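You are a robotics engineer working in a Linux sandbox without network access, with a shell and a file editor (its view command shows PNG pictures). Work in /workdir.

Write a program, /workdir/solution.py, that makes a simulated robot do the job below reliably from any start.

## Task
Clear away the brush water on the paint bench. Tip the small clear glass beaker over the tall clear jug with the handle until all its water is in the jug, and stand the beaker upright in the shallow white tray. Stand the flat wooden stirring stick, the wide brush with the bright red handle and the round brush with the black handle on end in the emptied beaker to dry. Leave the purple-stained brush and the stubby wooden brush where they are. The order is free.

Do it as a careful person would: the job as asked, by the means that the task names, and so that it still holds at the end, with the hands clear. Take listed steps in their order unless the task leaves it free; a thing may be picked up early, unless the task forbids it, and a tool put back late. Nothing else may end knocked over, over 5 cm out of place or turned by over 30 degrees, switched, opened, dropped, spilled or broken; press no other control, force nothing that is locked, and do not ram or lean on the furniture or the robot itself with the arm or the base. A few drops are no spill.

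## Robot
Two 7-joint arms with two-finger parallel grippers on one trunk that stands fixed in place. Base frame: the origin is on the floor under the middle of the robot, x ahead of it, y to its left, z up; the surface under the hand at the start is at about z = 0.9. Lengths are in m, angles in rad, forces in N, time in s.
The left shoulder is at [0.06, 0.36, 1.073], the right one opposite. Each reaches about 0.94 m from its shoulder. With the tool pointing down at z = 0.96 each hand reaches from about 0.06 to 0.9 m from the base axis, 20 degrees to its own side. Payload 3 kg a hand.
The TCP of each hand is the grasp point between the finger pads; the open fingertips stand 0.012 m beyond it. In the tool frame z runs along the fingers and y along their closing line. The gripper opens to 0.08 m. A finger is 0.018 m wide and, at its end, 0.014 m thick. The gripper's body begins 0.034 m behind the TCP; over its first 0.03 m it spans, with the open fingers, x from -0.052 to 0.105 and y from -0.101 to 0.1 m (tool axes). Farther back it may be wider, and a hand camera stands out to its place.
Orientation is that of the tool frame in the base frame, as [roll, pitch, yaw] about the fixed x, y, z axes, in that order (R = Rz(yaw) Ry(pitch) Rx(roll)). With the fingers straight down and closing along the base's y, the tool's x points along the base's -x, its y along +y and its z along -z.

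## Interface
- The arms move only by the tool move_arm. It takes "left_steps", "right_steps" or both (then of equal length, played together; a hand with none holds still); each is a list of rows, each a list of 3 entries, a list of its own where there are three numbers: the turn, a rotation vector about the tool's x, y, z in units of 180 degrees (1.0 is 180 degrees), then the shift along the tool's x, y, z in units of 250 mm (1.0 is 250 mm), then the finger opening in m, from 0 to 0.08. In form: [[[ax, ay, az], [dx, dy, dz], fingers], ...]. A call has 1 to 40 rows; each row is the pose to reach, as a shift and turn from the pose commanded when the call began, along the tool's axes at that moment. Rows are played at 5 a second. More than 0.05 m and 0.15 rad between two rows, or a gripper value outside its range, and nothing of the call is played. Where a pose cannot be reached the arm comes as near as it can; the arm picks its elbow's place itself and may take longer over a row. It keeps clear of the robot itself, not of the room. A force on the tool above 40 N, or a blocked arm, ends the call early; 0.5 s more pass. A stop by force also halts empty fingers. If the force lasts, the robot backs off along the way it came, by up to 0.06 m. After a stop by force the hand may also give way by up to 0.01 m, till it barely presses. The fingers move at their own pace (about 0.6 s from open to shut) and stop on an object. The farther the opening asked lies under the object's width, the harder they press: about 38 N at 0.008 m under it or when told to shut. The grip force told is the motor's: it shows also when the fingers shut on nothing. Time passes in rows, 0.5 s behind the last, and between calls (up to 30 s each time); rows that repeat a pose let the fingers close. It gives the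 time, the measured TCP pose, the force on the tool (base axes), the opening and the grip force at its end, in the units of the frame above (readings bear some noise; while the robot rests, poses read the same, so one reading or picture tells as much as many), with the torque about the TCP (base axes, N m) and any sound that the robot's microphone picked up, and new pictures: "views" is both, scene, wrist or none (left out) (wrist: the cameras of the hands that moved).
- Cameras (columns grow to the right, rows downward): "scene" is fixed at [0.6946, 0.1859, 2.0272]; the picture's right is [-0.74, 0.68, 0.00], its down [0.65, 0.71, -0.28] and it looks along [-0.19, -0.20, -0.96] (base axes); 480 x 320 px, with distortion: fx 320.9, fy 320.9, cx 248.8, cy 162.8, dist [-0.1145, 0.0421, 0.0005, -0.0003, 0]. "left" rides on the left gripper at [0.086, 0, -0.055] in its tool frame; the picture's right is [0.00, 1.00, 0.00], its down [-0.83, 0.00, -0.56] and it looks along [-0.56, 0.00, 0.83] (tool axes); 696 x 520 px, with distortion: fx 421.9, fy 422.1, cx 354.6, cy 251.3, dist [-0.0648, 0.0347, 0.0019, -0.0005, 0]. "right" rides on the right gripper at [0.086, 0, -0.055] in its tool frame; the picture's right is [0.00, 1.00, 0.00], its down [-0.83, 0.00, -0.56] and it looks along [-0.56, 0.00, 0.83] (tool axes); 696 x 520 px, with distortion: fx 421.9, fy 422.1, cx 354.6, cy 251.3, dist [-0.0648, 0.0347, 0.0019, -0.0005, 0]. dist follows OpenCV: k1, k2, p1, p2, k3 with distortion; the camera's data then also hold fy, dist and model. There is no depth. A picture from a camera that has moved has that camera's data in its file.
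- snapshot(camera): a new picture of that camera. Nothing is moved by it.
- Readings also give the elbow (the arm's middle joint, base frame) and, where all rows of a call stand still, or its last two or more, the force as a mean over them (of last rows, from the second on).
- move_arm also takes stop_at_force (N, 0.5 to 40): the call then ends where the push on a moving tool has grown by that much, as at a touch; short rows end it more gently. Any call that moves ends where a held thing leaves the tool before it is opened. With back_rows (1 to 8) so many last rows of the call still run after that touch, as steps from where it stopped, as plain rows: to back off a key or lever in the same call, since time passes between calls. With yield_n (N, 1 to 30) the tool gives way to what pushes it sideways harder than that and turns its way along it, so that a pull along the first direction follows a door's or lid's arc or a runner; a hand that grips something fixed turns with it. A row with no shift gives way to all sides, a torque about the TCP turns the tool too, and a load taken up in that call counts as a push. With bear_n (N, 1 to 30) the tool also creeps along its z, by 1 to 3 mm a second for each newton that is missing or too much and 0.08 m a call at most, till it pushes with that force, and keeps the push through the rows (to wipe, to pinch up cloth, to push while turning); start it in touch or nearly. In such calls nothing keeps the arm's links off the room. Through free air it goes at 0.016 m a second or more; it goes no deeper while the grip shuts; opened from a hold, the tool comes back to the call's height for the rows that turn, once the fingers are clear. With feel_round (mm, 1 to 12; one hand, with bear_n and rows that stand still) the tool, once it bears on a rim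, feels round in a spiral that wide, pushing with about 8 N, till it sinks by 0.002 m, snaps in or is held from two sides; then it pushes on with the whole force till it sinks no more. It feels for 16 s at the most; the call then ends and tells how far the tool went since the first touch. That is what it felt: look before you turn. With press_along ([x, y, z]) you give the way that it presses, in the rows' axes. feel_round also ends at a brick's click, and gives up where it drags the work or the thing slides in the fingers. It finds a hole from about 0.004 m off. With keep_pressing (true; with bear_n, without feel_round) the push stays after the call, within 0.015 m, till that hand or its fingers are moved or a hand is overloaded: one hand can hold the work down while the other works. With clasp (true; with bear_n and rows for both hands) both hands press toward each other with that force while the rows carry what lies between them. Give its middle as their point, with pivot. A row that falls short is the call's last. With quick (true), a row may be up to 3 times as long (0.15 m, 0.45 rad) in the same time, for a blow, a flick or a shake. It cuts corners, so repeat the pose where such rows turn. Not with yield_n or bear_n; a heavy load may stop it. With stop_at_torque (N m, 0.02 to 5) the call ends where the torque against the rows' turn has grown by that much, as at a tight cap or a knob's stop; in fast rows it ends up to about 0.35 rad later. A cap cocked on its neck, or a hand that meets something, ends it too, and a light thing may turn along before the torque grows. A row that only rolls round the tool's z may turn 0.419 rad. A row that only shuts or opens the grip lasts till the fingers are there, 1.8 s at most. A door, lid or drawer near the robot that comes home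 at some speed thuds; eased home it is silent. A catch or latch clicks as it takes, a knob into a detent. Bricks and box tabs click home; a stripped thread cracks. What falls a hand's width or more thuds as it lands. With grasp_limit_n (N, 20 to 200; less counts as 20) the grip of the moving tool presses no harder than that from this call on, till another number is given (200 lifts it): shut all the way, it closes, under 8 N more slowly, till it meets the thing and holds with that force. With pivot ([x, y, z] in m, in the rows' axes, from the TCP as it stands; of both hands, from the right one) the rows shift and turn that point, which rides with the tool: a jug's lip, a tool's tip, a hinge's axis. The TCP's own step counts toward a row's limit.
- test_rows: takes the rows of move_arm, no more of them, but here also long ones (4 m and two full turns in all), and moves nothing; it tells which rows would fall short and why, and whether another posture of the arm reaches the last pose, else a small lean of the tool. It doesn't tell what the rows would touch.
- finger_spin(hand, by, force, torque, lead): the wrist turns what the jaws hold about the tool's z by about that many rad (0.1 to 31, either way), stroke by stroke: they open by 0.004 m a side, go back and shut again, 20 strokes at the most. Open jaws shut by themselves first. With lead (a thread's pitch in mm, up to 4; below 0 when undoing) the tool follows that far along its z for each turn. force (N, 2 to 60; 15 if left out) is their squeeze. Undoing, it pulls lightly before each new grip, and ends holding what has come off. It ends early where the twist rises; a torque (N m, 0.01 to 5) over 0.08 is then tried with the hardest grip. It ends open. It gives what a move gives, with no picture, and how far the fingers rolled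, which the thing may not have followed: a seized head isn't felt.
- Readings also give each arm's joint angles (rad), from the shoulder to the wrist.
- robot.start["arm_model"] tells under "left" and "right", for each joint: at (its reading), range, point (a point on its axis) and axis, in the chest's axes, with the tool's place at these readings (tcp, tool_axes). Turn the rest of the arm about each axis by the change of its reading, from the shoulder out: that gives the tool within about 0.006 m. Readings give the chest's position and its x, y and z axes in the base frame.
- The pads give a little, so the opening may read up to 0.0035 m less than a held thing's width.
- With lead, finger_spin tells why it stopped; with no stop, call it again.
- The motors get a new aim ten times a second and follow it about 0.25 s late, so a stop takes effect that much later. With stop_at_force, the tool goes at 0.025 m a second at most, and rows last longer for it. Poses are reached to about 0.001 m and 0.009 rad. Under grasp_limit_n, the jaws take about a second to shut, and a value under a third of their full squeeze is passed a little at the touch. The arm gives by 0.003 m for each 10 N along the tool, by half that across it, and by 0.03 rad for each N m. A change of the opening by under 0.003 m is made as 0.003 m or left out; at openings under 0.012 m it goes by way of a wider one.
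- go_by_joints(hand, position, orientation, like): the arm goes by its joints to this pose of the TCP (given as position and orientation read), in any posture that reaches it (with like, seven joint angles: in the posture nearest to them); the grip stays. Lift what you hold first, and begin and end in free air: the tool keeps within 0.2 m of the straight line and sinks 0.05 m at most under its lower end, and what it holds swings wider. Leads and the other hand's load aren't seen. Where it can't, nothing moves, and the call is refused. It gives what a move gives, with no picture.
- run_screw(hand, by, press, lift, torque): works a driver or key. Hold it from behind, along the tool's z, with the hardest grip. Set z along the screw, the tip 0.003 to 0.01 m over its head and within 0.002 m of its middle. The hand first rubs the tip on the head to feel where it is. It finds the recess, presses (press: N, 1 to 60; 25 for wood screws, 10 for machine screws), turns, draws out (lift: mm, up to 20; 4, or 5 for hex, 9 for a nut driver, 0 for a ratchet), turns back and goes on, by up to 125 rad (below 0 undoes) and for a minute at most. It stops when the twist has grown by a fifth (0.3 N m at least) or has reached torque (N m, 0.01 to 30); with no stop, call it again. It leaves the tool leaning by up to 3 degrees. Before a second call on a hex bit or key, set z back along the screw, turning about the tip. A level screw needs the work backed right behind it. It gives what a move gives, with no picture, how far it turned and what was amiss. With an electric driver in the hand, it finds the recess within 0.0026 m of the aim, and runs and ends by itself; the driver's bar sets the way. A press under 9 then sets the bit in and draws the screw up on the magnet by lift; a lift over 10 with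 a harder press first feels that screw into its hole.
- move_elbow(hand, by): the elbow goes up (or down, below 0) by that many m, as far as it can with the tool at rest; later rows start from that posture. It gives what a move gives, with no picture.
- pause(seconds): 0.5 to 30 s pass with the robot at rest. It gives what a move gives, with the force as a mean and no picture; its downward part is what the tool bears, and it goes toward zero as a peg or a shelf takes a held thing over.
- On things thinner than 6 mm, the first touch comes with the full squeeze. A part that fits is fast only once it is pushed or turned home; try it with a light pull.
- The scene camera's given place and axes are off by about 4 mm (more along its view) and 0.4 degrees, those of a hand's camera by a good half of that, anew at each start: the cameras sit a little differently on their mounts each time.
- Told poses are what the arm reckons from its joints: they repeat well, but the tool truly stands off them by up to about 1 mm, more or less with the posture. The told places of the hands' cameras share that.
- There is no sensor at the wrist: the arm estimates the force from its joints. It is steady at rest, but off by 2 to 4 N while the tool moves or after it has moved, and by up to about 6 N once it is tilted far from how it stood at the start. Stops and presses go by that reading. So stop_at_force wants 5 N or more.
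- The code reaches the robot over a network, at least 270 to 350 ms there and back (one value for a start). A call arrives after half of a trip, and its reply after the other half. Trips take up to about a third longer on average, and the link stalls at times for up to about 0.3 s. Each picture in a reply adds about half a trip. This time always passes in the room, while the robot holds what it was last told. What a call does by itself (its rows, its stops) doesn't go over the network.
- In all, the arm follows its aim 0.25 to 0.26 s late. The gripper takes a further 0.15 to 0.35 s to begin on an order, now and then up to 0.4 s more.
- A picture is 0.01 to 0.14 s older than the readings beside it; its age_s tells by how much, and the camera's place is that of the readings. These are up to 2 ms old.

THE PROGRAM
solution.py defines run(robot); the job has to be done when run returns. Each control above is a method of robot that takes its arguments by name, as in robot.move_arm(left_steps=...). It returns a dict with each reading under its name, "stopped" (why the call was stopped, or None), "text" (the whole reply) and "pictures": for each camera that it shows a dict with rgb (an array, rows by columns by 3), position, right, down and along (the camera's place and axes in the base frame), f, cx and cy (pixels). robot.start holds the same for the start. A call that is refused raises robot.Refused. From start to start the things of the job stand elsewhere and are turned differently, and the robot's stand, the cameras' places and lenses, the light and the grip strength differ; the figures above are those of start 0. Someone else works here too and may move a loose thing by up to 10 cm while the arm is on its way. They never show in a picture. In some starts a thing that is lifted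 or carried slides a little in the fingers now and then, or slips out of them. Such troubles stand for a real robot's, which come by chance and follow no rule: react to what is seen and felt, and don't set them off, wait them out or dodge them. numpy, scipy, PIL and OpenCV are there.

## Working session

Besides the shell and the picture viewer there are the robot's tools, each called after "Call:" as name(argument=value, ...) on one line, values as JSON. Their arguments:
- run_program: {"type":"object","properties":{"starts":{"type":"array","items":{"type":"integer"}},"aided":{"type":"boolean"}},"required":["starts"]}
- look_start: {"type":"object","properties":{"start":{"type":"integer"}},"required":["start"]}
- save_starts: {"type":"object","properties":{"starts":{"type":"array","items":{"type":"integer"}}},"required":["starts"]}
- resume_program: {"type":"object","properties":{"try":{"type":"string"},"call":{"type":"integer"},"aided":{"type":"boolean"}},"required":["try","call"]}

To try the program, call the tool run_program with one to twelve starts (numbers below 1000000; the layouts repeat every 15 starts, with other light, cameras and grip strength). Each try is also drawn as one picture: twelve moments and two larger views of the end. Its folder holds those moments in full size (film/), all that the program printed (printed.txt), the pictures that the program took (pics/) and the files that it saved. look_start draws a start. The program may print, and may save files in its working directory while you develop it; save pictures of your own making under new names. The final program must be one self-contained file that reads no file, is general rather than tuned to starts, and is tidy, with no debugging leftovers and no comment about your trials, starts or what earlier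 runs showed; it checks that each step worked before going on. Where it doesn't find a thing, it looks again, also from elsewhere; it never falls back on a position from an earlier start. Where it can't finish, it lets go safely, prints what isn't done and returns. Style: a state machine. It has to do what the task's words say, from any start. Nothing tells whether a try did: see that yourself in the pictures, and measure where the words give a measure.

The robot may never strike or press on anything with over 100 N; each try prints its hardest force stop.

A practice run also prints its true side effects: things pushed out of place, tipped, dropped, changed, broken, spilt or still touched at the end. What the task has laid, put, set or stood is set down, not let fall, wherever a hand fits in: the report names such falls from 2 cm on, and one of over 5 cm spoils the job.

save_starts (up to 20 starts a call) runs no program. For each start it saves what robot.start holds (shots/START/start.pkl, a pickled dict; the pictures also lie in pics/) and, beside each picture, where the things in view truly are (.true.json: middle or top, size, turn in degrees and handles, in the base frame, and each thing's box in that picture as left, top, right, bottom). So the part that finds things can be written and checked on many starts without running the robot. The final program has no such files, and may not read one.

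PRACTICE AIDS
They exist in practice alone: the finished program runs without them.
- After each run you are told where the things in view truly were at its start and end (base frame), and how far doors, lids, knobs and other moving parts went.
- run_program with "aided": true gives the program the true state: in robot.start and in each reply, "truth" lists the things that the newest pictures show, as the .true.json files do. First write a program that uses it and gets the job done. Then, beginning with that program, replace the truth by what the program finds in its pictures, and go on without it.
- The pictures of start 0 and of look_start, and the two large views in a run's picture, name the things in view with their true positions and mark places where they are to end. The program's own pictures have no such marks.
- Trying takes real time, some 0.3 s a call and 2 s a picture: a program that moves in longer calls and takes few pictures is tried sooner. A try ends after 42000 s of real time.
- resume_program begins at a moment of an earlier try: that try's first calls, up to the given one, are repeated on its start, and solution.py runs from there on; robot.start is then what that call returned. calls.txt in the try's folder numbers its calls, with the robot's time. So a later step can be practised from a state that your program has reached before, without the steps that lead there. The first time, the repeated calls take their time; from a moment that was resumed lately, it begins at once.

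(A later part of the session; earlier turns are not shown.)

```bash
cd /workdir/dev && cat p5_plan.py
```

```text
# ---------------------------------------------------------------- planning

# grip is the tool's pose in the frame of the thing. route is a row of poses of the thing, so the
# tool follows route @ grip; at route[ready] the hand waits while the cameras take a last look.
# A relay only takes the thing to where it can be gripped better.
Move = namedtuple("Move", "cost hand grip route ready postures relay", defaults=[False])
Hold = namedtuple("Hold", "hand name grip")

FLARE = np.arctan((BEAKER.rim - BEAKER.foot) / BEAKER.height)
CARRY_HEIGHT = TABLE + JUG.height + 0.025
POUR_TILTS = np.radians([0, 12, 24, 35, 47, 59, 71, 83, 95, 106, 116])
HEADINGS = np.radians(np.arange(0, 360, 15))
SHELF = (0.93, 1.22)                    # nothing goes beyond this x above this z
PARKING = np.array([-0.6, -0.45, 0.0, 1.9, 0.0, 1.65, -0.8])    # high up and out to the arm's own side
RELAY_COST = 12
AMPLE = 0.04                            # clearances are not told beyond this


def pinches():
    """Grips on the beaker's wall, with the tool tilted along the wall toward the beaker's x."""
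    forward = np.array([1.0, 0.0, 0.0])
    for tilt, side in itertools.product(np.radians((24, 35)), (1, -1)):
        out = np.array([0.0, side, 0.0])
        down = -np.cos(FLARE) * UP - np.sin(FLARE) * out
        depth = 0.034 * np.cos(tilt) - 0.024 * np.sin(tilt) - 0.005
        place = out * (BEAKER.rim - 0.002) + UP * BEAKER.height + down * depth + forward * 0.002
        yield 2 * tilt, pose(axes_from(down * np.cos(tilt) + forward * np.sin(tilt), -forward), place)


def rod_grip(rod, mark, tilt, camera):
    """A grip across a lying rod, the tool tilted toward its lower end and the camera toward +x or -x."""
    lowest = 0.012 * np.cos(tilt) + 0.009 * abs(np.sin(tilt))
    return pose(axes_from((-np.sin(tilt), 0, -np.cos(tilt)), (camera, 0, 0)),
                (mark + 0.004 * np.sin(tilt), 0, lowest + 0.001 - rod.thickness / 2))


def standing_grips(rod):
    """Grips, with their costs, that leave enough of the rod below the hand."""
    flat = rod.handle == rod.length
    styles = ((0, 1, 0.0), (22, -1, 2.5)) if flat else ((25, -1, 0.0), (35, -1, 0.6), (8, 1, 0.8))
    for (i, mark), (tilt, camera, cost) in itertools.product(enumerate(rod.grips), styles):
        yield cost + 0.6 * i, rod_grip(rod, mark, np.radians(tilt), camera)


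def lattice(boxes, spacing):
    return np.concatenate([np.column_stack(combinations(*(
        np.linspace(a, b, int((b - a) / spacing) + 2) for a, b in zip(low, high)))) for low, high in boxes])


def ball_gaps(solid, obstacles):
    """For each ball of the solid, the gap to the nearest of the obstacles."""
    distance, nearest = cKDTree(obstacles[:, :3]).query(solid[..., :3], distance_upper_bound=0.3)
    return np.minimum(distance - np.append(obstacles[:, 3], 0)[nearest] - solid[..., 3], 0.1)


def hand_gaps(tools, opening, obstacles):
    """For each tool pose, the gap between the hand and the nearest of the obstacles."""
    boxes = np.array([box for box in hand_boxes(opening) if box[1][1] > 0])
    low, high = boxes[:, 0].min(0) - AMPLE, boxes[:, 1].max(0) + AMPLE
    gaps = np.full(len(tools), AMPLE)
    for start in range(0, len(tools), 400):
        local = apply(np.linalg.inv(tools[start:start + 400]), obstacles[:, :3])
        which, ball = np.nonzero(((local > low) & (local < high)).all(-1))
        points = local[which, ball, None]
        points[..., 1] = abs(points[..., 1])
        outside = np.maximum(np.maximum(boxes[:, 0] - points, points - boxes[:, 1]), 0)
        np.minimum.at(gaps, start + which, np.linalg.norm(outside, axis=-1).min(-1) - obstacles[ball, 3])
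    return gaps


def within_reach(hand, tools):
    wrists = tools[..., :3, 3] - 0.207 * tools[..., :3, 2]
    return np.linalg.norm(wrists - SHOULDERS[hand], axis=-1) < 0.81


def squeeze(gaps, wanted):
    return (np.maximum(wanted - gaps, 0) / wanted) ** 2


def cheapest(moves, purpose):
    if not moves:
        raise NoWay(f"there is no clear way to {purpose}")
    return min(moves, key=lambda move: move.cost)


class Planner:
    """Tries out many ways of doing a step on the models of bench and arms, and picks the easiest."""

    def __init__(self, rig, bench):
        self.rig, self.bench = rig, bench
        self.failed = []    # tool poses at which moves have gone wrong
        self.blind = []     # camera places that did not show what was looked for

    def room(self, hand, postures, opening, obstacles, load=None):
        """For each posture, the arm's clearance and its depth in the clutter."""
        arm = self.rig.arms[hand]
        tools, rounded = arm.tools(postures), arm.links(postures)[:, 3:]
        if load is not None:
            rounded = np.concatenate([rounded, carried(tools, load)], 1)
        skin = carried(tools, balls(lattice(hand_boxes(opening), 0.03), 0.002))
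        whole = np.concatenate([rounded, skin], 1)
        shelf = np.maximum(SHELF[0] - whole[..., 0], SHELF[1] - whole[..., 2]) - whole[..., 3]
        clearance = np.min([hand_gaps(tools, opening, obstacles), ball_gaps(rounded, obstacles).min(1),
                            shelf.min(1)], 0)
        return clearance, self.bench.depth_in_clutter(whole).max(1)

    def moves(self, hand, grips, routes, costs, ready, without, count=1, start=None, load=None):
        """The best few of these routes that the arm can follow, from any posture or from the one given."""
        arm, paths = self.rig.arms[hand], routes @ np.reshape(grips, (-1, 1, 4, 4))
        grips, costs = np.broadcast_to(grips, (len(routes), 4, 4)), costs + np.zeros(len(routes))
        tried = np.flatnonzero(within_reach(hand, paths).all(1) & (costs < np.inf))
        if not len(tried):
            return []
        postures, followed = arm.follow(arm.solve(paths[tried, 0]) if start is None else start, paths[tried])
        costs = costs[tried] + arm.strain(postures).max(1)
        costs += 0.15 * abs(postures[:, ready] - self.rig.posture(hand)).max(1)
        for tool in self.failed:
            distance, angle = gap(paths[tried, ready:], tool)
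            costs += 3 * ((distance < 0.012) & (angle < 0.3)).any(1)
        obstacles, found = self.bench.obstacles(*without), []
        order = np.flatnonzero(followed)[np.argsort(costs[followed])]
        for batch in np.array_split(order, len(order) // 40 + 1):
            if not len(batch) or (len(found) >= count and costs[batch[0]] > found[count - 1].cost):
                break
            room = self.room(hand, postures[batch].reshape(-1, 7), AJAR, obstacles, load)
            clearance, depth = room[0].reshape(len(batch), -1).min(1), room[1].reshape(len(batch), -1).max(1)
            total = costs[batch] + 6 * squeeze(clearance, 0.02) + 150 * depth
            found += [Move(cost, hand, grips[tried[i]], routes[tried[i]], ready, postures[i])
                      for i, cost, clear in zip(batch, total, clearance > 0.001) if clear]
            found.sort(key=lambda move: move.cost)
        return found[:count]

    def picks(self, hand, name, grip, poses, cost, count):
        """Ways to come at a thing from a stand-off, take it with this grip and lift it."""
        back = -(poses @ grip)[:, :3, 2]
        if name == "beaker":
            offsets = (0.1 * back, 0.04 * UP, 0, 0.05 * UP)
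        else:
            offsets = (0.03 * back + 0.08 * UP, 0.03 * back, 0, 0.06 * UP)
        routes = np.stack([shifted(poses, by) for by in offsets], 1)
        return self.moves(hand, grip, routes, cost, 0, (name,), count)

    def carry(self, hand, grip, beaker, posture, routes, costs, ready):
        """The best of these routes for the held beaker, with an upright way to it put in front."""
        def above(places):
            outward = (places - SHOULDERS[hand]) * (1, 1, 0)
            pull = np.clip(np.linalg.norm(outward, axis=-1, keepdims=True) - 0.76, 0, 0.1)
            return (places - unit(outward) * pull) * (1, 1, 0) + UP * CARRY_HEIGHT

        routes, costs = np.concatenate([routes, routes]), np.tile(costs + np.zeros(len(routes)), 2)
        first = azimuth(beaker[:3, 0])
        sweep = wrap(azimuth(routes[:, 0, :3, 0]) - first)
        sweep[len(sweep) // 2:] -= 2 * np.pi * np.sign(sweep[len(sweep) // 2:])
        shares = np.linspace(0, 1, 11)
        leave, arrive = above(beaker[:3, 3]), above(routes[:, :1, :3, 3])
        lead = upright(leave + (arrive - leave) * shares[:, None], first + sweep[:, None] * shares)
        routes = np.concatenate([np.broadcast_to(beaker, (len(routes), 1, 4, 4)), lead, routes], 1)
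        costs = np.where(abs(sweep) < 4.5, costs + 0.2 * abs(sweep), np.inf)
        load = carried(np.linalg.inv(grip), SOLIDS["beaker"][::3])
        return self.moves(hand, grip, routes, costs, ready + 1 + len(shares), ("beaker",), 1, posture, load)

    def pours(self, hand, grip, beaker, posture):
        """Tipping the beaker toward its x, its lip over the jug's mouth and its wall just clear of the rim."""
        upstream, slope = 0.013, POUR_TILTS + FLARE
        hanging = np.minimum(BEAKER.height * np.cos(slope), (JUG.rim + 0.004 - upstream) / np.tan(slope))
        rise = JUG.height + np.maximum(hanging, 0) + np.interp(POUR_TILTS, (1.5, 2.0), (0.018, 0.026))
        lips = np.outer(rise, UP) - (upstream, 0, 0)
        tilts = turn(np.outer(POUR_TILTS, (0, 1, 0)))
        tipping = pose(tilts, lips - tilts @ (BEAKER.rim, 0, BEAKER.height))
        routes = upright(self.bench.places["jug"][:3, 3], HEADINGS)[:, None] @ tipping
        inward = heading(HEADINGS) @ unit(SHOULDERS[OTHER[hand]] - SHOULDERS[hand])
        return self.carry(hand, grip, beaker, posture, routes, 2 * np.maximum(inward, 0), 0)

    def set_downs(self, hand, grip, beaker, posture, places, costs):
        spot, angle = combinations(np.arange(len(places)), HEADINGS)
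        poses = upright(places[spot], angle)
        routes = np.stack([shifted(poses, UP * rise) for rise in (0.1, 0.045, 0.0)], 1)
        return self.carry(hand, grip, beaker, posture, routes, costs[spot], 1)

    def tray_spots(self):
        """Places in the tray and their costs: near its middle, and within easy reach of both arms."""
        offsets = np.column_stack(combinations((0, -0.03, 0.03), (0, -0.012, 0.012), (TRAY_FLOOR,)))
        places = apply(self.bench.places["tray"], offsets)
        farthest = shoulder_distances(places).max(0)
        costs = 20 * np.hypot(offsets[:, 0], 2 * offsets[:, 1]) + 40 * np.maximum(farthest - 0.8, 0)
        best = np.argsort(costs)[:4]
        return places[best], costs[best]

    def free_spots(self, name, solid, angles):
        """Poses on the bare bench, within reach of both arms and away from other things, and their costs."""
        x, y, angle = combinations(np.arange(0.48, 0.8, 0.02), np.arange(-0.4, 0.4, 0.02), angles)
        poses = upright(np.column_stack([x, y, np.full(len(x), TABLE)]), angle)
        points = carried(poses, solid)
        room = (self.bench.elbow_room(name)[self.bench.grid.index(points)] - points[..., 3]).min(1)
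        obstacles = self.bench.obstacles(name)
        tall = np.concatenate([obstacles[obstacles[:, 2] > TABLE + 0.03] * (1, 1, 0, 1), [(9, 9, 0, 0)]])
        apart = cKDTree(tall[:, :2]).query(points[..., :2])[0].min(1)
        farthest = shoulder_distances(points[..., :3]).max((0, 2))
        costs = 4 * squeeze(room, 0.04) + 4 * squeeze(apart, 0.13) + 30 * np.maximum(farthest - 0.74, 0)
        best = [i for i in np.argsort(costs) if room[i] > 0.004][:6 * len(angles)]
        if not best:
            raise Trouble("there is no free place on the bench")
        return poses[best], costs[best]

    def take_beaker(self, to_pour):
        """The best pinch, judged also by the pouring and the setting down that it leads to."""
        poses, found = upright(self.bench.places["beaker"][:3, 3], HEADINGS), []
        for hand, (cost, grip) in itertools.product(HANDS, pinches()):
            for pick in self.picks(hand, "beaker", grip, poses, cost, 2):
                total, state = pick.cost, (pick.route[-1], pick.postures[-1])
                if to_pour:
                    pours = self.pours(hand, grip, *state)
                    if not pours:
                        found.append(pick._replace(cost=total + 3 * RELAY_COST, relay=True))
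                        continue
                    total += pours[0].cost
                    state = pours[0].route[pours[0].ready], pours[0].postures[pours[0].ready]
                endings = self.set_downs(hand, grip, *state, *self.tray_spots()) if "tray" in self.bench.places else []
                found.append(pick._replace(cost=total + (endings[0].cost if endings else RELAY_COST)))
        return cheapest(found, "take the beaker")

    def _beaker_state(self, hold):
        return hold.hand, hold.grip, self.rig.tool(hold.hand) @ np.linalg.inv(hold.grip), self.rig.posture(hold.hand)

    def pour(self, hold):
        return cheapest(self.pours(*self._beaker_state(hold)), "pour")

    def place_beaker(self, hold):
        return cheapest(self.set_downs(*self._beaker_state(hold), *self.tray_spots()), "the tray")

    def put_down(self, hold):
        """Leaving the held thing on a free part of the bench."""
        if hold.name == "beaker":
            poses, costs = self.free_spots("beaker", SOLIDS["beaker"][::3], (0.0,))
            return cheapest(self.set_downs(*self._beaker_state(hold), poses[:, :3, 3], costs), "put the beaker down")
        poses, costs = self.free_spots(hold.name, SOLIDS[hold.name][::3], HEADINGS[::2])
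        rest = RODS[hold.name].thickness / 2
        routes = np.stack([shifted(poses, UP * (rest + rise)) for rise in (0.12, 0.05, 0.0)], 1)
        return cheapest(self.moves(hold.hand, hold.grip, routes, costs, 1, (hold.name,)), "put it down")

    def entries(self, name):
        """Routes of a rod from above the beaker to its floor, past the rods already there, and their costs."""
        foot, solid = self.bench.places["beaker"][:3, 3], SOLIDS[name]
        angle, righted, lean, back, aside = combinations(
            HEADINGS, (0, 1), np.radians((14, 20, 26)), (0.02, 0.011, 0.002), (0, -0.009, 0.009, -0.017, 0.017))
        heights = np.linspace(BEAKER.height + 0.018, 0, 5)
        leans = lean[:, None] * (1 - righted[:, None] * heights / heights[0])
        ahead = (1 - righted[:, None]) * heights * np.tan(leans) - back[:, None]
        tips = (foot + heading(angle)[:, None] * ahead[..., None] + (heading(angle + np.pi / 2) * aside[:, None])[:, None]
                + np.outer(heights + BEAKER_FLOOR, UP))
        routes = rod_poses(np.dstack([tips, angle[:, None] + 0 * leans, np.pi / 2 - leans]))
        points = carried(routes, solid[::2])
        share = (points[..., 2] - foot[2]) / BEAKER.height
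        wall = BEAKER.foot + (BEAKER.rim - BEAKER.foot) * share - BEAKER_WALL - level_distance(points[..., :3], foot)
        wall = np.hypot(np.maximum(wall, 0), np.maximum(share - 1, 0) * BEAKER.height) - points[..., 3]
        others = self.bench.obstacles(*(self.bench.places.keys() - set(self.bench.standing())), name)
        costs = (5 * squeeze(wall.min((1, 2)), 0.007) + 5 * squeeze(ball_gaps(points, others).min((1, 2)), 0.009)
                 + 3 * (lean.max() - lean) + 0.2 * righted)
        costs[wall.min((1, 2)) < 0.002] = np.inf
        for other in RODS.keys() & self.bench.places.keys() - {name, *self.bench.standing()}:
            shoulder = min(SHOULDERS.values(), key=lambda at: level_distance(at, self.bench.places[other][:3, 3]))
            costs += 1 - np.cos(angle - azimuth(foot - shoulder))
        groups = np.arange(len(costs)).reshape(2 * len(HEADINGS), -1)
        best = np.take_along_axis(groups, np.argsort(costs[groups])[:, :2], 1).ravel()
        return routes[best], costs[best]

    def insertions(self, hand, name, grip, entries):
        """The entries with the hand above the leaning rod or a little to its side, led in from behind."""
        entry, roll = combinations(np.arange(len(entries[0])), (0.0, -0.3, 0.3, -0.6, 0.6))
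        routes = entries[0][entry] @ pose(turn(np.outer(roll, (1, 0, 0))), np.zeros(3))[:, None]
        back = -(routes @ grip)[..., :3, 2]
        lead, leave = shifted(routes[:, 0], 0.07 * back[:, 0] + 0.025 * UP), shifted(routes[:, -1], 0.06 * back[:, -1])
        routes = np.concatenate([lead[:, None], routes, leave[:, None]], 1)
        return self.moves(hand, grip, routes, entries[1][entry] + 2 * roll ** 2, 1, (name,))

    def stand_rod(self, hold):
        return cheapest(self.insertions(hold.hand, hold.name, hold.grip, self.entries(hold.name)), "the beaker")

    def take_rod(self, name):
        """The best way to take a rod, judged also by the standing up that it leads to."""
        rod, lying = RODS[name], self.bench.places[name]
        reversed_ = lying @ upright((rod.length, 0, 0), np.pi)
        poses = np.array([lying, reversed_] if rod.handle == rod.length else [lying])
        entries, found = self.entries(name), []
        picks = [pick for hand, (cost, grip) in itertools.product(HANDS, standing_grips(rod))
                 for pick in self.picks(hand, name, grip, poses, cost, 1)]
        for pick in sorted(picks, key=lambda move: move.cost):
            if not found or pick.cost + entries[1].min() < min(move.cost for move in found):
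                found += [pick._replace(cost=pick.cost + ending.cost)
                          for ending in self.insertions(pick.hand, name, pick.grip, entries)]
        if not found or min(move.cost for move in found) > RELAY_COST:
            marks, tilts, cameras = combinations(np.linspace(0.012, rod.grips[0], 7), (0, -0.6, 0.6, -0.95, 0.95), (1, -1))
            grips = np.array([rod_grip(rod, *style) for style in zip(marks, tilts, cameras)])
            costs = RELAY_COST + 20 * abs(marks - 0.55 * rod.length) + 2 * abs(tilts)
            found += [pick._replace(relay=True)
                      for hand in HANDS for pick in self.picks(hand, name, grips, lying + 0 * grips, costs, 1)]
        return cheapest(found, f"take the {rod.name}")

    def route(self, hand, goal, hold):
        """Postures by way of which the arm swings to the goal clear of the bench, and all that it passes."""
        arm, start = self.rig.arms[hand], self.rig.posture(hand)
        ends = np.array([start, goal])
        raised, backed = arm.moved(ends, 0.08 * UP), arm.moved(ends, -0.08 * arm.tools(ends)[:, :3, 2])
        exits = [np.zeros((0, 2, 7)), raised[None], np.array([raised, arm.moved(raised, 0.12 * UP)]),
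                 np.array([backed, arm.moved(backed, 0.12 * UP)])]
        load = carried(np.linalg.inv(hold.grip), SOLIDS[hold.name][::2]) if hold and hold.hand == hand else None
        obstacles, options = self.bench.obstacles(hold and hold.name), []
        for middle, up, down in itertools.product(([], [PARKING]), exits, exits):
            stops = np.array([start, *up[:, 0], *middle, *down[::-1, 1], goal])
            spans = abs(np.diff(stops, axis=0)).max(1)
            passed = np.concatenate([np.linspace(a, b, int(span / 0.07) + 2) for a, b, span in zip(stops, stops[1:], spans)])
            length = spans.sum() + 0.3 * len(stops)
            if options and length > min(option[0] for option in options):
                continue
            clearance, depth = self.room(hand, passed, self.rig.width(hand), obstacles, load)
            lowest = carried(arm.tools(passed), HAND_BALLS if load is None else np.concatenate([HAND_BALLS, load]))
            clearance = np.minimum(clearance, (lowest[..., 2] - lowest[..., 3]).min(1) - TABLE)
            risks = 10 * squeeze(clearance, AMPLE) + 300 * depth
            if clearance.min() > min(0.008, clearance[[0, -1]].min() - 0.006):
                options.append((length + np.maximum(risks - risks[[0, -1]].max() / 2, 0).sum(), stops[1:], passed))
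        if not options:
            raise NoWay(f"the {hand} arm has no clear way")
        return min(options, key=lambda option: option[0])[1:]

    def arm_gaps(self, hand, postures, other_postures):
        """For each posture, the gap to the other arm in any of its postures."""
        mine = self.rig.arms[hand].solid(postures)
        theirs = self.rig.arms[OTHER[hand]].solid(np.reshape(other_postures, (-1, 7))).reshape(-1, 4)
        return np.min([ball_gaps(mine, theirs[theirs[:, 3] == radius]).min(-1) for radius in set(theirs[:, 3])], 0)

    def view_costs(self, hand, postures, targets, busy, across):
        """For each posture, how poorly the hand's camera sees the targets from it; infinite if it won't do."""
        cameras = self.rig.arms[hand].tools(postures) @ EYE
        eyes = cameras[:, :3, 3]
        distance, back = np.linalg.norm(eyes - targets.mean(0), axis=1), unit(eyes - targets.mean(0))
        apart = self.arm_gaps(hand, postures, busy)
        clearance, depth = self.room(hand, postures, WIDE_OPEN, self.bench.obstacles())
        sights = balls(np.linspace(targets + 0 * eyes[:, None], eyes[:, None] + 0 * targets, 12, axis=-2)[:, :, 1:], 0)
        hidden = ball_gaps(sights, self.rig.arms[OTHER[hand]].solid(busy[0])).min(-1) < 0.005
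        costs = (2 * squeeze(apart, 0.1) + 12 * hidden.mean(1) + 300 * depth
                 + 6 * distance + abs(np.arcsin(back[:, 2]) - 0.8))
        costs += sum(4 * (np.linalg.norm(eyes - eye, axis=1) < 0.15) for eye in self.blind)
        if across is not None:
            costs += 3 * (1 - abs(heading(azimuth(back)) @ across))
        aimed = (-(back * cameras[:, :3, 2]).sum(1) > 0.975) & (distance > 0.25)
        return np.where(aimed & (apart > 0.04) & (clearance > 0.03), costs, np.inf)

    def viewpoints(self, hand, targets, busy, across=None):
        """Postures, best first, from which the hand's camera sees the targets.

        busy holds the postures that the other arm will pass, first the one that it has when
        the picture is taken. across is a direction to look along, either way, if possible.
        """
        arm, present = self.rig.arms[hand], self.rig.posture(hand)[None]
        if self.view_costs(hand, present, targets, busy, across)[0] < 3.4:
            return present
        bearing, rise, roll, distance = combinations(
            np.radians(np.arange(0, 360, 20)), np.radians((32, 46, 62)), np.radians(np.arange(0, 360, 60)),
            (0.3, 0.4, 0.52))
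        back = heading(bearing) * np.cos(rise)[:, None] + UP * np.sin(rise)[:, None]
        eyes = targets.mean(0) + back * distance[:, None]
        tools = pose(axes_from(-back, UP) @ turn(np.outer(roll, UP)), eyes) @ np.linalg.inv(EYE)
        tools = tools[within_reach(hand, tools)]
        postures = arm.solve(tools)
        postures = np.concatenate([present, postures[arm.reaches(postures, tools)]])
        change = abs(postures - present).max(1)
        costs = (self.view_costs(hand, postures, targets, busy, across)
                 + 0.6 * arm.strain(postures) + 0.2 * change + 0.8 * (change > 0))
        return postures[np.argsort(costs)[:np.isfinite(costs).sum()]]
```

```bash
cd /workdir/dev && cat p6_job.py
```

```text
# ---------------------------------------------------------------- the job

class State(Enum):
    SURVEY = auto()
    SEARCH = auto()
    CHOOSE = auto()
    TAKE_BEAKER = auto()
    POUR = auto()
    PLACE_BEAKER = auto()
    TAKE_ROD = auto()
    STAND_ROD = auto()
    INSPECT = auto()
    PUT_DOWN = auto()
    RECOVER = auto()
    FINISH = auto()
    DONE = auto()


THINGS = ("jug", "tray", "beaker", *RODS)
# The least scores for a thing to count as seen, and as surely still where it was.
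ENOUGH = {"jug": 0.37, "tray": 0.6, "beaker": 0.5, "stick": 0.47, "wide": 0.5, "round": 0.55}
SURE = {"jug": 0.5, "tray": 0.9, "beaker": 0.6, "stick": 0.55, "wide": 0.6, "round": 0.65}
STANDING, HELD = 0.33, 0.3
# Hand, x, y, z and backward tilt of the tool for pictures that cover the bench.
SURVEY_STOPS = (("left", 0.5, 0.42, 1.28, 0.09), ("left", 0.62, 0.32, 1.24, 0.2), ("right", 0.48, -0.08, 1.28, 0.09),
                ("right", 0.65, -0.22, 1.24, 0.14), ("right", 0.66, -0.45, 1.24, 0.14), ("right", 0.5, -0.52, 1.28, 0.09),
                ("left", 0.62, 0.1, 1.24, 0.09), ("left", 0.48, -0.03, 1.28, 0.09), ("left", 0.48, 0.2, 1.28, 0.09),
                ("right", 0.48, -0.3, 1.28, 0.09))
MAX_TRIES, MAX_SURVEYS, MAX_TROUBLES, MAX_SECONDS = 6, 8, 24, 800


class Job:
    """The state machine. Each state is the method of its name and returns the next state."""

    def __init__(self, robot):
        self.rig, self.bench = Rig(robot), Bench()
        self.planner = Planner(self.rig, self.bench)
        self.hold = None        # what a hand has gripped
        self.aim = None         # the thing that is being worked on
        self.way_out = None     # hand and tool poses that lead out of a tight place
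        self.emptied = self.spilt = False
        self.lost_at = None     # where a thing was last known to be that has not been sought since
        self.unchecked = {}     # rods not yet seen to stand in the beaker, and the looks that did not show them
        self.missed = Counter()
        self.tries = Counter()

    def run(self):
        state = State.SURVEY
        while state is not State.DONE:
            self.tries[state] += 1
            try:
                state = getattr(self, state.name.lower())()
            except Trouble as trouble:
                print(f"{state.name}: {trouble}")
                state = State.DONE if state is State.FINISH else State.RECOVER
            if self.tries[State.RECOVER] > MAX_TROUBLES and state is not State.DONE:
                state = State.FINISH
        print("Not done: " + "; ".join(self.undone()) if self.undone() else "The job is done.")

    def undone(self):
        steps = [(self.emptied, "the beaker is not emptied"),
                 (not self.spilt, "water may have missed the jug"),
                 (self.bench.beaker_in_tray(), "the beaker does not stand in the tray")]
        steps += [(name in self.bench.standing() and name not in self.unchecked,
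                   f"the {rod.name} is not seen to stand in the beaker") for name, rod in RODS.items()]
        return [text for done, text in steps if not done]

    # ------------------------------------------------------------ states

    def survey(self):
        """Looks over the whole bench for what is missing, each time from somewhat different places."""
        shift = 0.05 * heading(2.4 * self.tries[State.SURVEY]) * (self.tries[State.SURVEY] > 1)
        views = self.tour(SURVEY_STOPS, shift)
        for name in self.missing():
            self.missed[name] = 0 if self.locate(name, views, AREA) else self.missed[name] + 1
        self.bench.carve(views)
        return State.CHOOSE

    def search(self):
        """Looks for what is missing from above the place where it was lost."""
        place, self.lost_at = self.lost_at, None
        stops = [stop for stop in SURVEY_STOPS if not (self.hold and self.hold.hand == stop[0])]
        stops.sort(key=lambda stop: level_distance(np.add(stop[1:4], (0.06, 0, 0)), place))
        views = self.tour(stops[:3], np.zeros(3))
        for name in self.missing():
            self.locate(name, views, area_round(place, 0.3))
        return State.CHOOSE

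    def choose(self):
        """Picks the next step from what is done and what is known."""
        places = self.bench.places
        if self.rig.reading["time"] > MAX_SECONDS:
            return State.FINISH
        if self.lost_at is not None:
            return State.SEARCH
        if any(self.missed[name] < 3 for name in self.missing()) and self.tries[State.SURVEY] < MAX_SURVEYS:
            return State.SURVEY
        if self.hold:
            return self.carry_on()
        if self.unchecked and "beaker" in places:
            return State.INSPECT
        if not (self.emptied and self.bench.beaker_in_tray()):
            self.aim = "beaker"
            possible = {"beaker", "tray" if self.emptied else "jug"} <= places.keys()
            return State.TAKE_BEAKER if possible and self.tries["beaker"] < MAX_TRIES else State.FINISH
        waiting = [name for name in RODS
                   if name in places and name not in self.bench.standing() and self.tries[name] < MAX_TRIES]
        self.aim = min(waiting, key=lambda name: self.tries[name] // 3, default=None)
        return State.TAKE_ROD if waiting else State.FINISH

    def carry_on(self):
        """What is to be done with the thing in the hand."""
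        if self.hold.name != "beaker":
            state, possible = State.STAND_ROD, self.bench.beaker_in_tray()
        elif self.emptied:
            state, possible = State.PLACE_BEAKER, "tray" in self.bench.places
        else:
            state, possible = State.POUR, "jug" in self.bench.places
        self.tries[state, self.hold.name] += 1
        return state if possible and self.tries[state, self.hold.name] % 4 != 0 else State.PUT_DOWN

    def take_beaker(self):
        self.tries["beaker"] += 1
        move = self.take("beaker", lambda: self.planner.take_beaker(not self.emptied), (0.001, 0.009))
        for name in self.bench.standing():
            self.lose(name, self.bench.places["tray"])
        return State.PUT_DOWN if move.relay else self.carry_on()

    def pour(self):
        hand = self.hold.hand
        _, tools = self.line_up(lambda: self.planner.pour(self.hold), "jug")
        self.way_out = hand, tools[:1]
        self.rig.glide(hand, tools[1:4], 0.02, 0.07)
        self.unmoved("jug", [self.rig.look(side) for side in HANDS])
        self.way_out = hand, tools[3::-1]
        self.rig.glide(hand, tools[4:], 0.01, 0.035)
        self.rig.robot.pause(seconds=2.0)
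        views = [self.rig.look(side) for side in HANDS]
        self.check_hold(views)
        tipped = self.held_pose()
        lip = apply(tipped, np.array([[BEAKER.rim, 0, BEAKER.height]]))[0]
        self.spilt |= level_distance(lip, self.refit("jug", views).pose[:3, 3]) > JUG.rim
        self.rig.glide(hand, tools[::-1], 0.025, 0.1)
        self.way_out = None
        if tipped[2, 2] > np.cos(np.radians(100)):
            raise Trouble("the beaker has turned in the fingers and was not tipped far enough")
        self.emptied = True
        return self.carry_on()

    def place_beaker(self):
        self.set_down(self.line_up(lambda: self.planner.place_beaker(self.hold), "tray")[1])
        self.confirm("beaker", [self.rig.look(side) for side in HANDS])
        return State.CHOOSE

    def take_rod(self):
        self.tries[self.aim] += 1
        move = self.take(self.aim, lambda: self.planner.take_rod(self.aim), (0.004, 0.021))
        return State.PUT_DOWN if move.relay else self.carry_on()

    def stand_rod(self):
        hand, name, _ = self.hold
        _, (*descent, floor, leave) = self.line_up(lambda: self.planner.stand_rod(self.hold), "beaker")
        if not self.bench.beaker_in_tray():
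            raise Trouble("the beaker has been moved out of the tray")
        self.way_out = hand, descent[:1]
        self.lower(hand, descent, floor, 0.03)
        self.bench.places[name], self.unchecked[name] = self.held_pose(), 0
        self.let_go([leave, shifted(leave, 0.04 * UP + 0.3 * (leave - floor)[:3, 3])])
        return State.CHOOSE

    def inspect(self):
        """Looks at the beaker from two sides, from others each time, and checks what should stand in it."""
        foot = self.bench.places["beaker"][:3, 3]
        targets = foot + np.outer((0.02, 0.08, 0.14), UP)
        for hand in sorted(HANDS, key=lambda side: level_distance(self.rig.eye(side), foot)):
            across = heading(azimuth(self.rig.eye(OTHER[hand]) - foot) + np.pi / 2)
            self.watch(hand, targets, [self.rig.posture(OTHER[hand])], across)
        views = [self.rig.look(hand) for hand in HANDS]
        self.confirm("beaker", views)
        for name in self.bench.standing():
            found = find_standing_rod(views, RODS[name], self.bench.places["beaker"][:3, 3], self.bench.places[name])
            if found.score > STANDING:
                self.bench.places[name] = found.pose
                self.unchecked.pop(name, None)
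            elif name in self.unchecked:
                self.unchecked[name] += 1
                if self.unchecked[name] == 3:
                    self.lose(name, self.bench.places[name])
        self.planner.blind = self.planner.blind + [view.eye for view in views] if self.unchecked else []
        self.confirm("tray", views)
        return State.CHOOSE

    def put_down(self):
        """Leaves the held thing on the bench, to be taken anew."""
        move = self.planner.put_down(self.hold)
        self.go_to(move)
        self.set_down(move.route[move.ready:] @ move.grip)
        self.missed.clear()
        return State.CHOOSE

    def recover(self):
        """Gets the hand out of where it is, and finds out whether it still holds its thing."""
        if self.hold and self.rig.width(self.hold.hand) < 0.001:
            self.lose(self.hold.name, self.held_pose())
            self.hold = None
        if self.way_out:
            (hand, tools), self.way_out = self.way_out, None
            if self.hold is None:
                self.rig.fingers(hand, AJAR)
            self.rig.glide(hand, tools, 0.015, 0.07)
        return State.CHOOSE

    def finish(self):
        """Puts down what is still held and draws both arms back."""
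        if self.hold:
            self.put_down()
        for hand in HANDS:
            self.travel(hand, PARKING)
        return State.DONE

    # ------------------------------------------------------------ seeing

    def missing(self):
        return [name for name in THINGS if name not in self.bench.places and not (self.hold and self.hold.name == name)]

    def lose(self, name, last):
        """Forgets a thing's place, so that it is sought round this pose next."""
        self.lost_at = last[:3, 3]
        for gone in [name, *(self.bench.standing() if name == "beaker" else [])]:
            self.bench.places.pop(gone, None)
            self.unchecked.pop(gone, None)

    def tour(self, stops, shift):
        """Pictures from those of these stops that a free hand can get to."""
        views = []
        for hand, x, y, z, tilt in stops:
            if self.hold is None or self.hold.hand != hand:
                tool = pose(turn((0, tilt, 0)) @ axes_from(-UP, (-1, 0, 0)), shift + (x, y, z))
                with suppress(NoWay):
                    self.travel(hand, self.rig.arms[hand].solve(tool[None])[0])
                views.append(self.rig.look(hand))
        return views

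    def seek(self, name, views, area):
        """The thing, if it is seen in this area."""
        places = self.bench.places
        if name == "jug":
            found = find_vessel(views, JUG, area)
            found = found._replace(pose=upright(found.pose[:3, 3], jug_handle(views, found.pose[:3, 3])))
        elif name == "tray":
            found = find_tray(views, area)
        elif name == "beaker":
            if "tray" in places and self.emptied:
                placed = find_vessel(views, BEAKER, area_round(places["tray"][:3, 3], 0.1), True)
                if self.bench.in_tray(placed.pose[:3, 3], 0.02) and placed.score > ENOUGH[name]:
                    return placed
            found = find_vessel(views, BEAKER, area, not_near=places["jug"][:3, 3] if "jug" in places else None)
        else:
            found = find_rod(views, RODS[name], area, lambda place: self.bench.uncluttered(name, place))
        return found if found.score > ENOUGH[name] else None

    def locate(self, name, views, area):
        """Notes where a missing thing is, if it is seen in this area or, for a rod once held, in the beaker."""
        places, found = self.bench.places, self.seek(name, views, area)
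        if self.tries[State.STAND_ROD, name] and "beaker" in places:
            standing = find_standing_rod(views, RODS[name], places["beaker"][:3, 3])
            if standing.score > (found.score if found and found.score > SURE[name] else STANDING):
                found, self.unchecked[name] = standing, 0
        if found:
            places[name] = found.pose
        return bool(found)

    def refit(self, name, views):
        """The thing, fitted to each picture from where it was last seen; fits that agree are averaged."""
        last = self.bench.places[name]
        if name == "tray":
            fits = [fit_tray([view], np.array([*last[:2, 3], azimuth(last[:3, 0])])) for view in views]
        elif name in RODS:
            fits = [fit_rod([view], RODS[name], last) for view in views]
        else:
            shape, in_tray = JUG if name == "jug" else BEAKER, bool(self.bench.in_tray(last[:3, 3]))
            fits = [fit_vessel([view], shape, last[:3, 3], in_tray) for view in views]
            fits = [fit._replace(pose=pose(last[:3, :3], fit.pose[:3, 3])) for fit in fits]
        best = max(fits, key=lambda fit: fit.score)
        agreeing = [fit.pose[:3, 3] for fit in fits
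                    if fit is best or (fit.score > 0.7 * best.score and gap(fit.pose, best.pose)[0] < 0.02)]
        return best._replace(pose=pose(best.pose[:3, :3], np.mean(agreeing, 0)))

    def confirm(self, name, views):
        """Brings a thing's place up to date from close pictures; what stands in the beaker goes with it."""
        places = self.bench.places
        before, found = places[name], self.refit(name, views)
        if found.score < SURE[name]:
            moved = self.seek(name, views, area_round(before[:3, 3], 0.2))
            if moved and moved.score > found.score + 0.05:
                found = moved
            elif found.score < 0.6 * ENOUGH[name]:
                self.lose(name, before)
                raise Trouble(f"the {name} is not where it was")
        places[name] = found.pose
        if name == "beaker":
            for rod in self.bench.standing():
                places[rod] = shifted(places[rod], (found.pose - before)[:3, 3])

    def unmoved(self, name, views):
        before = self.bench.places[name]
        self.confirm(name, views)
        if gap(before, self.bench.places[name])[0] > 0.012:
            raise Trouble(f"the {name} has been moved")

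    def held_pose(self):
        return self.rig.tool(self.hold.hand) @ np.linalg.inv(self.hold.grip)

    def check_hold(self, views):
        """Makes sure that the thing is still in the hand, and notes if it has slid there."""
        hand, name, grip = self.hold
        if self.rig.width(hand) < 0.001:
            raise Trouble(f"the {name} has slipped out")
        found = fit_held(views, name, self.rig.tool(hand), grip, self.emptied)
        if found.score > HELD and gap(found.pose, self.held_pose())[0] > 0.007:
            self.hold = Hold(hand, name, np.linalg.inv(found.pose) @ self.rig.tool(hand))

    # ------------------------------------------------------------ moving

    def make_way(self, hand, postures):
        """Parks the other arm if it stands in the way of these postures."""
        other = OTHER[hand]
        if self.planner.arm_gaps(hand, postures, self.rig.posture(other)).min() < 0.025:
            if self.hold and self.hold.hand == other:
                raise NoWay(f"the {other} arm is in the way")
            stops, passed = self.planner.route(other, PARKING, self.hold)
            if self.planner.arm_gaps(other, passed, self.rig.posture(hand)).min() < 0:
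                raise NoWay("the arms are in each other's way")
            self.rig.swing(other, stops)

    def travel(self, hand, goal):
        if abs(goal - self.rig.posture(hand)).max() > 0.02:
            stops, passed = self.planner.route(hand, goal, self.hold)
            self.make_way(hand, passed)
            self.rig.swing(hand, stops)

    def watch(self, hand, targets, busy, across=None):
        """Takes a free hand to where its camera sees the targets, if there is a way past the other arm."""
        for goal in self.planner.viewpoints(hand, targets, busy, across)[:12]:
            if abs(goal - self.rig.posture(hand)).max() < 0.02:
                return
            with suppress(NoWay):
                stops, passed = self.planner.route(hand, goal, self.hold)
                if self.planner.arm_gaps(hand, passed, self.rig.posture(OTHER[hand])).min() > 0.025:
                    self.rig.swing(hand, stops)
                    return

    def go_to(self, move):
        """Takes the hand to where it waits for the last look; a held beaker stays upright on the way."""
        level = self.hold and self.hold.name == "beaker"
        if not level:
            self.travel(move.hand, move.postures[0])
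        self.make_way(move.hand, move.postures)
        if move.ready:
            self.rig.glide(move.hand, move.route[1:move.ready + 1] @ move.grip, 0.02, 0.08)

    def line_up(self, plan, anchor):
        """Goes to the start of a move and looks; plans anew until things are as planned.

        Returns the move and the tool poses of the rest of it, corrected by what was seen.
        """
        for _ in range(4):
            move, before = plan(), self.bench.places[anchor]
            if self.hold is None:
                self.rig.fingers(move.hand, AJAR)
            self.go_to(move)
            if self.hold:
                targets = np.array([before[:3, 3] + 0.02 * UP, before[:3, 3] + 0.08 * UP,
                                    move.route[move.ready, :3, 3] + 0.03 * UP])
                across = self.rig.tool(move.hand)[:3, 1] if self.hold.name in RODS else None
                self.watch(OTHER[move.hand], targets, move.postures[move.ready:], across)
            views = [self.rig.look(move.hand)]
            if self.hold:
                views.append(self.rig.look(OTHER[move.hand]))
                self.check_hold(views)
            self.confirm(anchor, views)
            route = move.route[move.ready:]
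            tools = self.bench.places[anchor] @ np.linalg.inv(before) @ route @ (self.hold or move).grip
            distance, angle = gap(tools, route @ move.grip)
            if distance.max() < 0.018 and angle.max() < 0.15:
                return move, tools
        raise Trouble(f"the {anchor} does not stay in place")

    def take(self, name, plan, widths):
        """Grips a thing and lifts it; widths is the range that the fingers must end in."""
        move, (_, near, *rest) = self.line_up(plan, name)
        hand, before = move.hand, self.bench.places[name]
        self.way_out = hand, [near, shifted(near, 0.05 * UP)]
        self.rig.glide(hand, [near], 0.02)
        self.unmoved(name, [self.rig.look(hand)])
        grasp, lifted = self.bench.places[name] @ np.linalg.inv(before) @ rest
        self.planner.failed.append(grasp)
        self.rig.feel(hand, resample([self.rig.tool(hand), grasp], 0.004, 0.04), 0.003)
        if gap(self.rig.tool(hand), grasp)[0] > 0.004:
            raise Trouble(f"the hand met something on its way to the {name}")
        if not widths[0] < self.rig.fingers(hand, 0.0) < widths[1]:
            raise Trouble(f"the fingers did not close on the {name}")
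        self.planner.failed.pop()
        self.hold = Hold(hand, name, move.grip)
        del self.bench.places[name]
        self.way_out = hand, [lifted]
        self.rig.glide(hand, [shifted(grasp, 0.01 * UP), lifted], 0.01)
        if self.rig.width(hand) < widths[0]:
            raise Trouble(f"the {name} has slipped out")
        self.way_out = None
        return move

    def lower(self, hand, approach, goal, leeway):
        """Feels the held thing down until it rests, at most leeway above the goal."""
        close = shifted(goal, 0.012 * unit((approach[-1] - goal)[:3, 3]))
        rows = [resample([self.rig.tool(hand), *approach, close], 0.005, 0.04),
                resample([close, goal, shifted(goal, -0.008 * UP)], 0.002, 0.04)]
        self.rig.feel(hand, np.concatenate(rows), 0.014)
        if (self.rig.tool(hand) - goal)[2, 3] > leeway:
            self.planner.failed.append(goal)
            raise Trouble("the held thing met something on its way down")

    def set_down(self, tools):
        hand, name, grip = self.hold
        self.way_out = hand, tools[:1]
        self.lower(hand, tools[:1], tools[-1], 0.016)
        resting = tools[-1] @ np.linalg.inv(grip)
        self.bench.places[name] = resting if name in RODS else upright(resting[:3, 3])
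        self.let_go([shifted(tools[-1], 0.05 * UP), shifted(tools[-1], 0.05 * UP - 0.04 * tools[-1][:3, 2])])

    def let_go(self, way_out):
        hand, self.hold = self.hold.hand, None
        self.way_out = hand, way_out
        self.rig.fingers(hand, AJAR)
        self.rig.glide(hand, way_out, 0.015)
        self.way_out = None


def run(robot):
    Job(robot).run()
```

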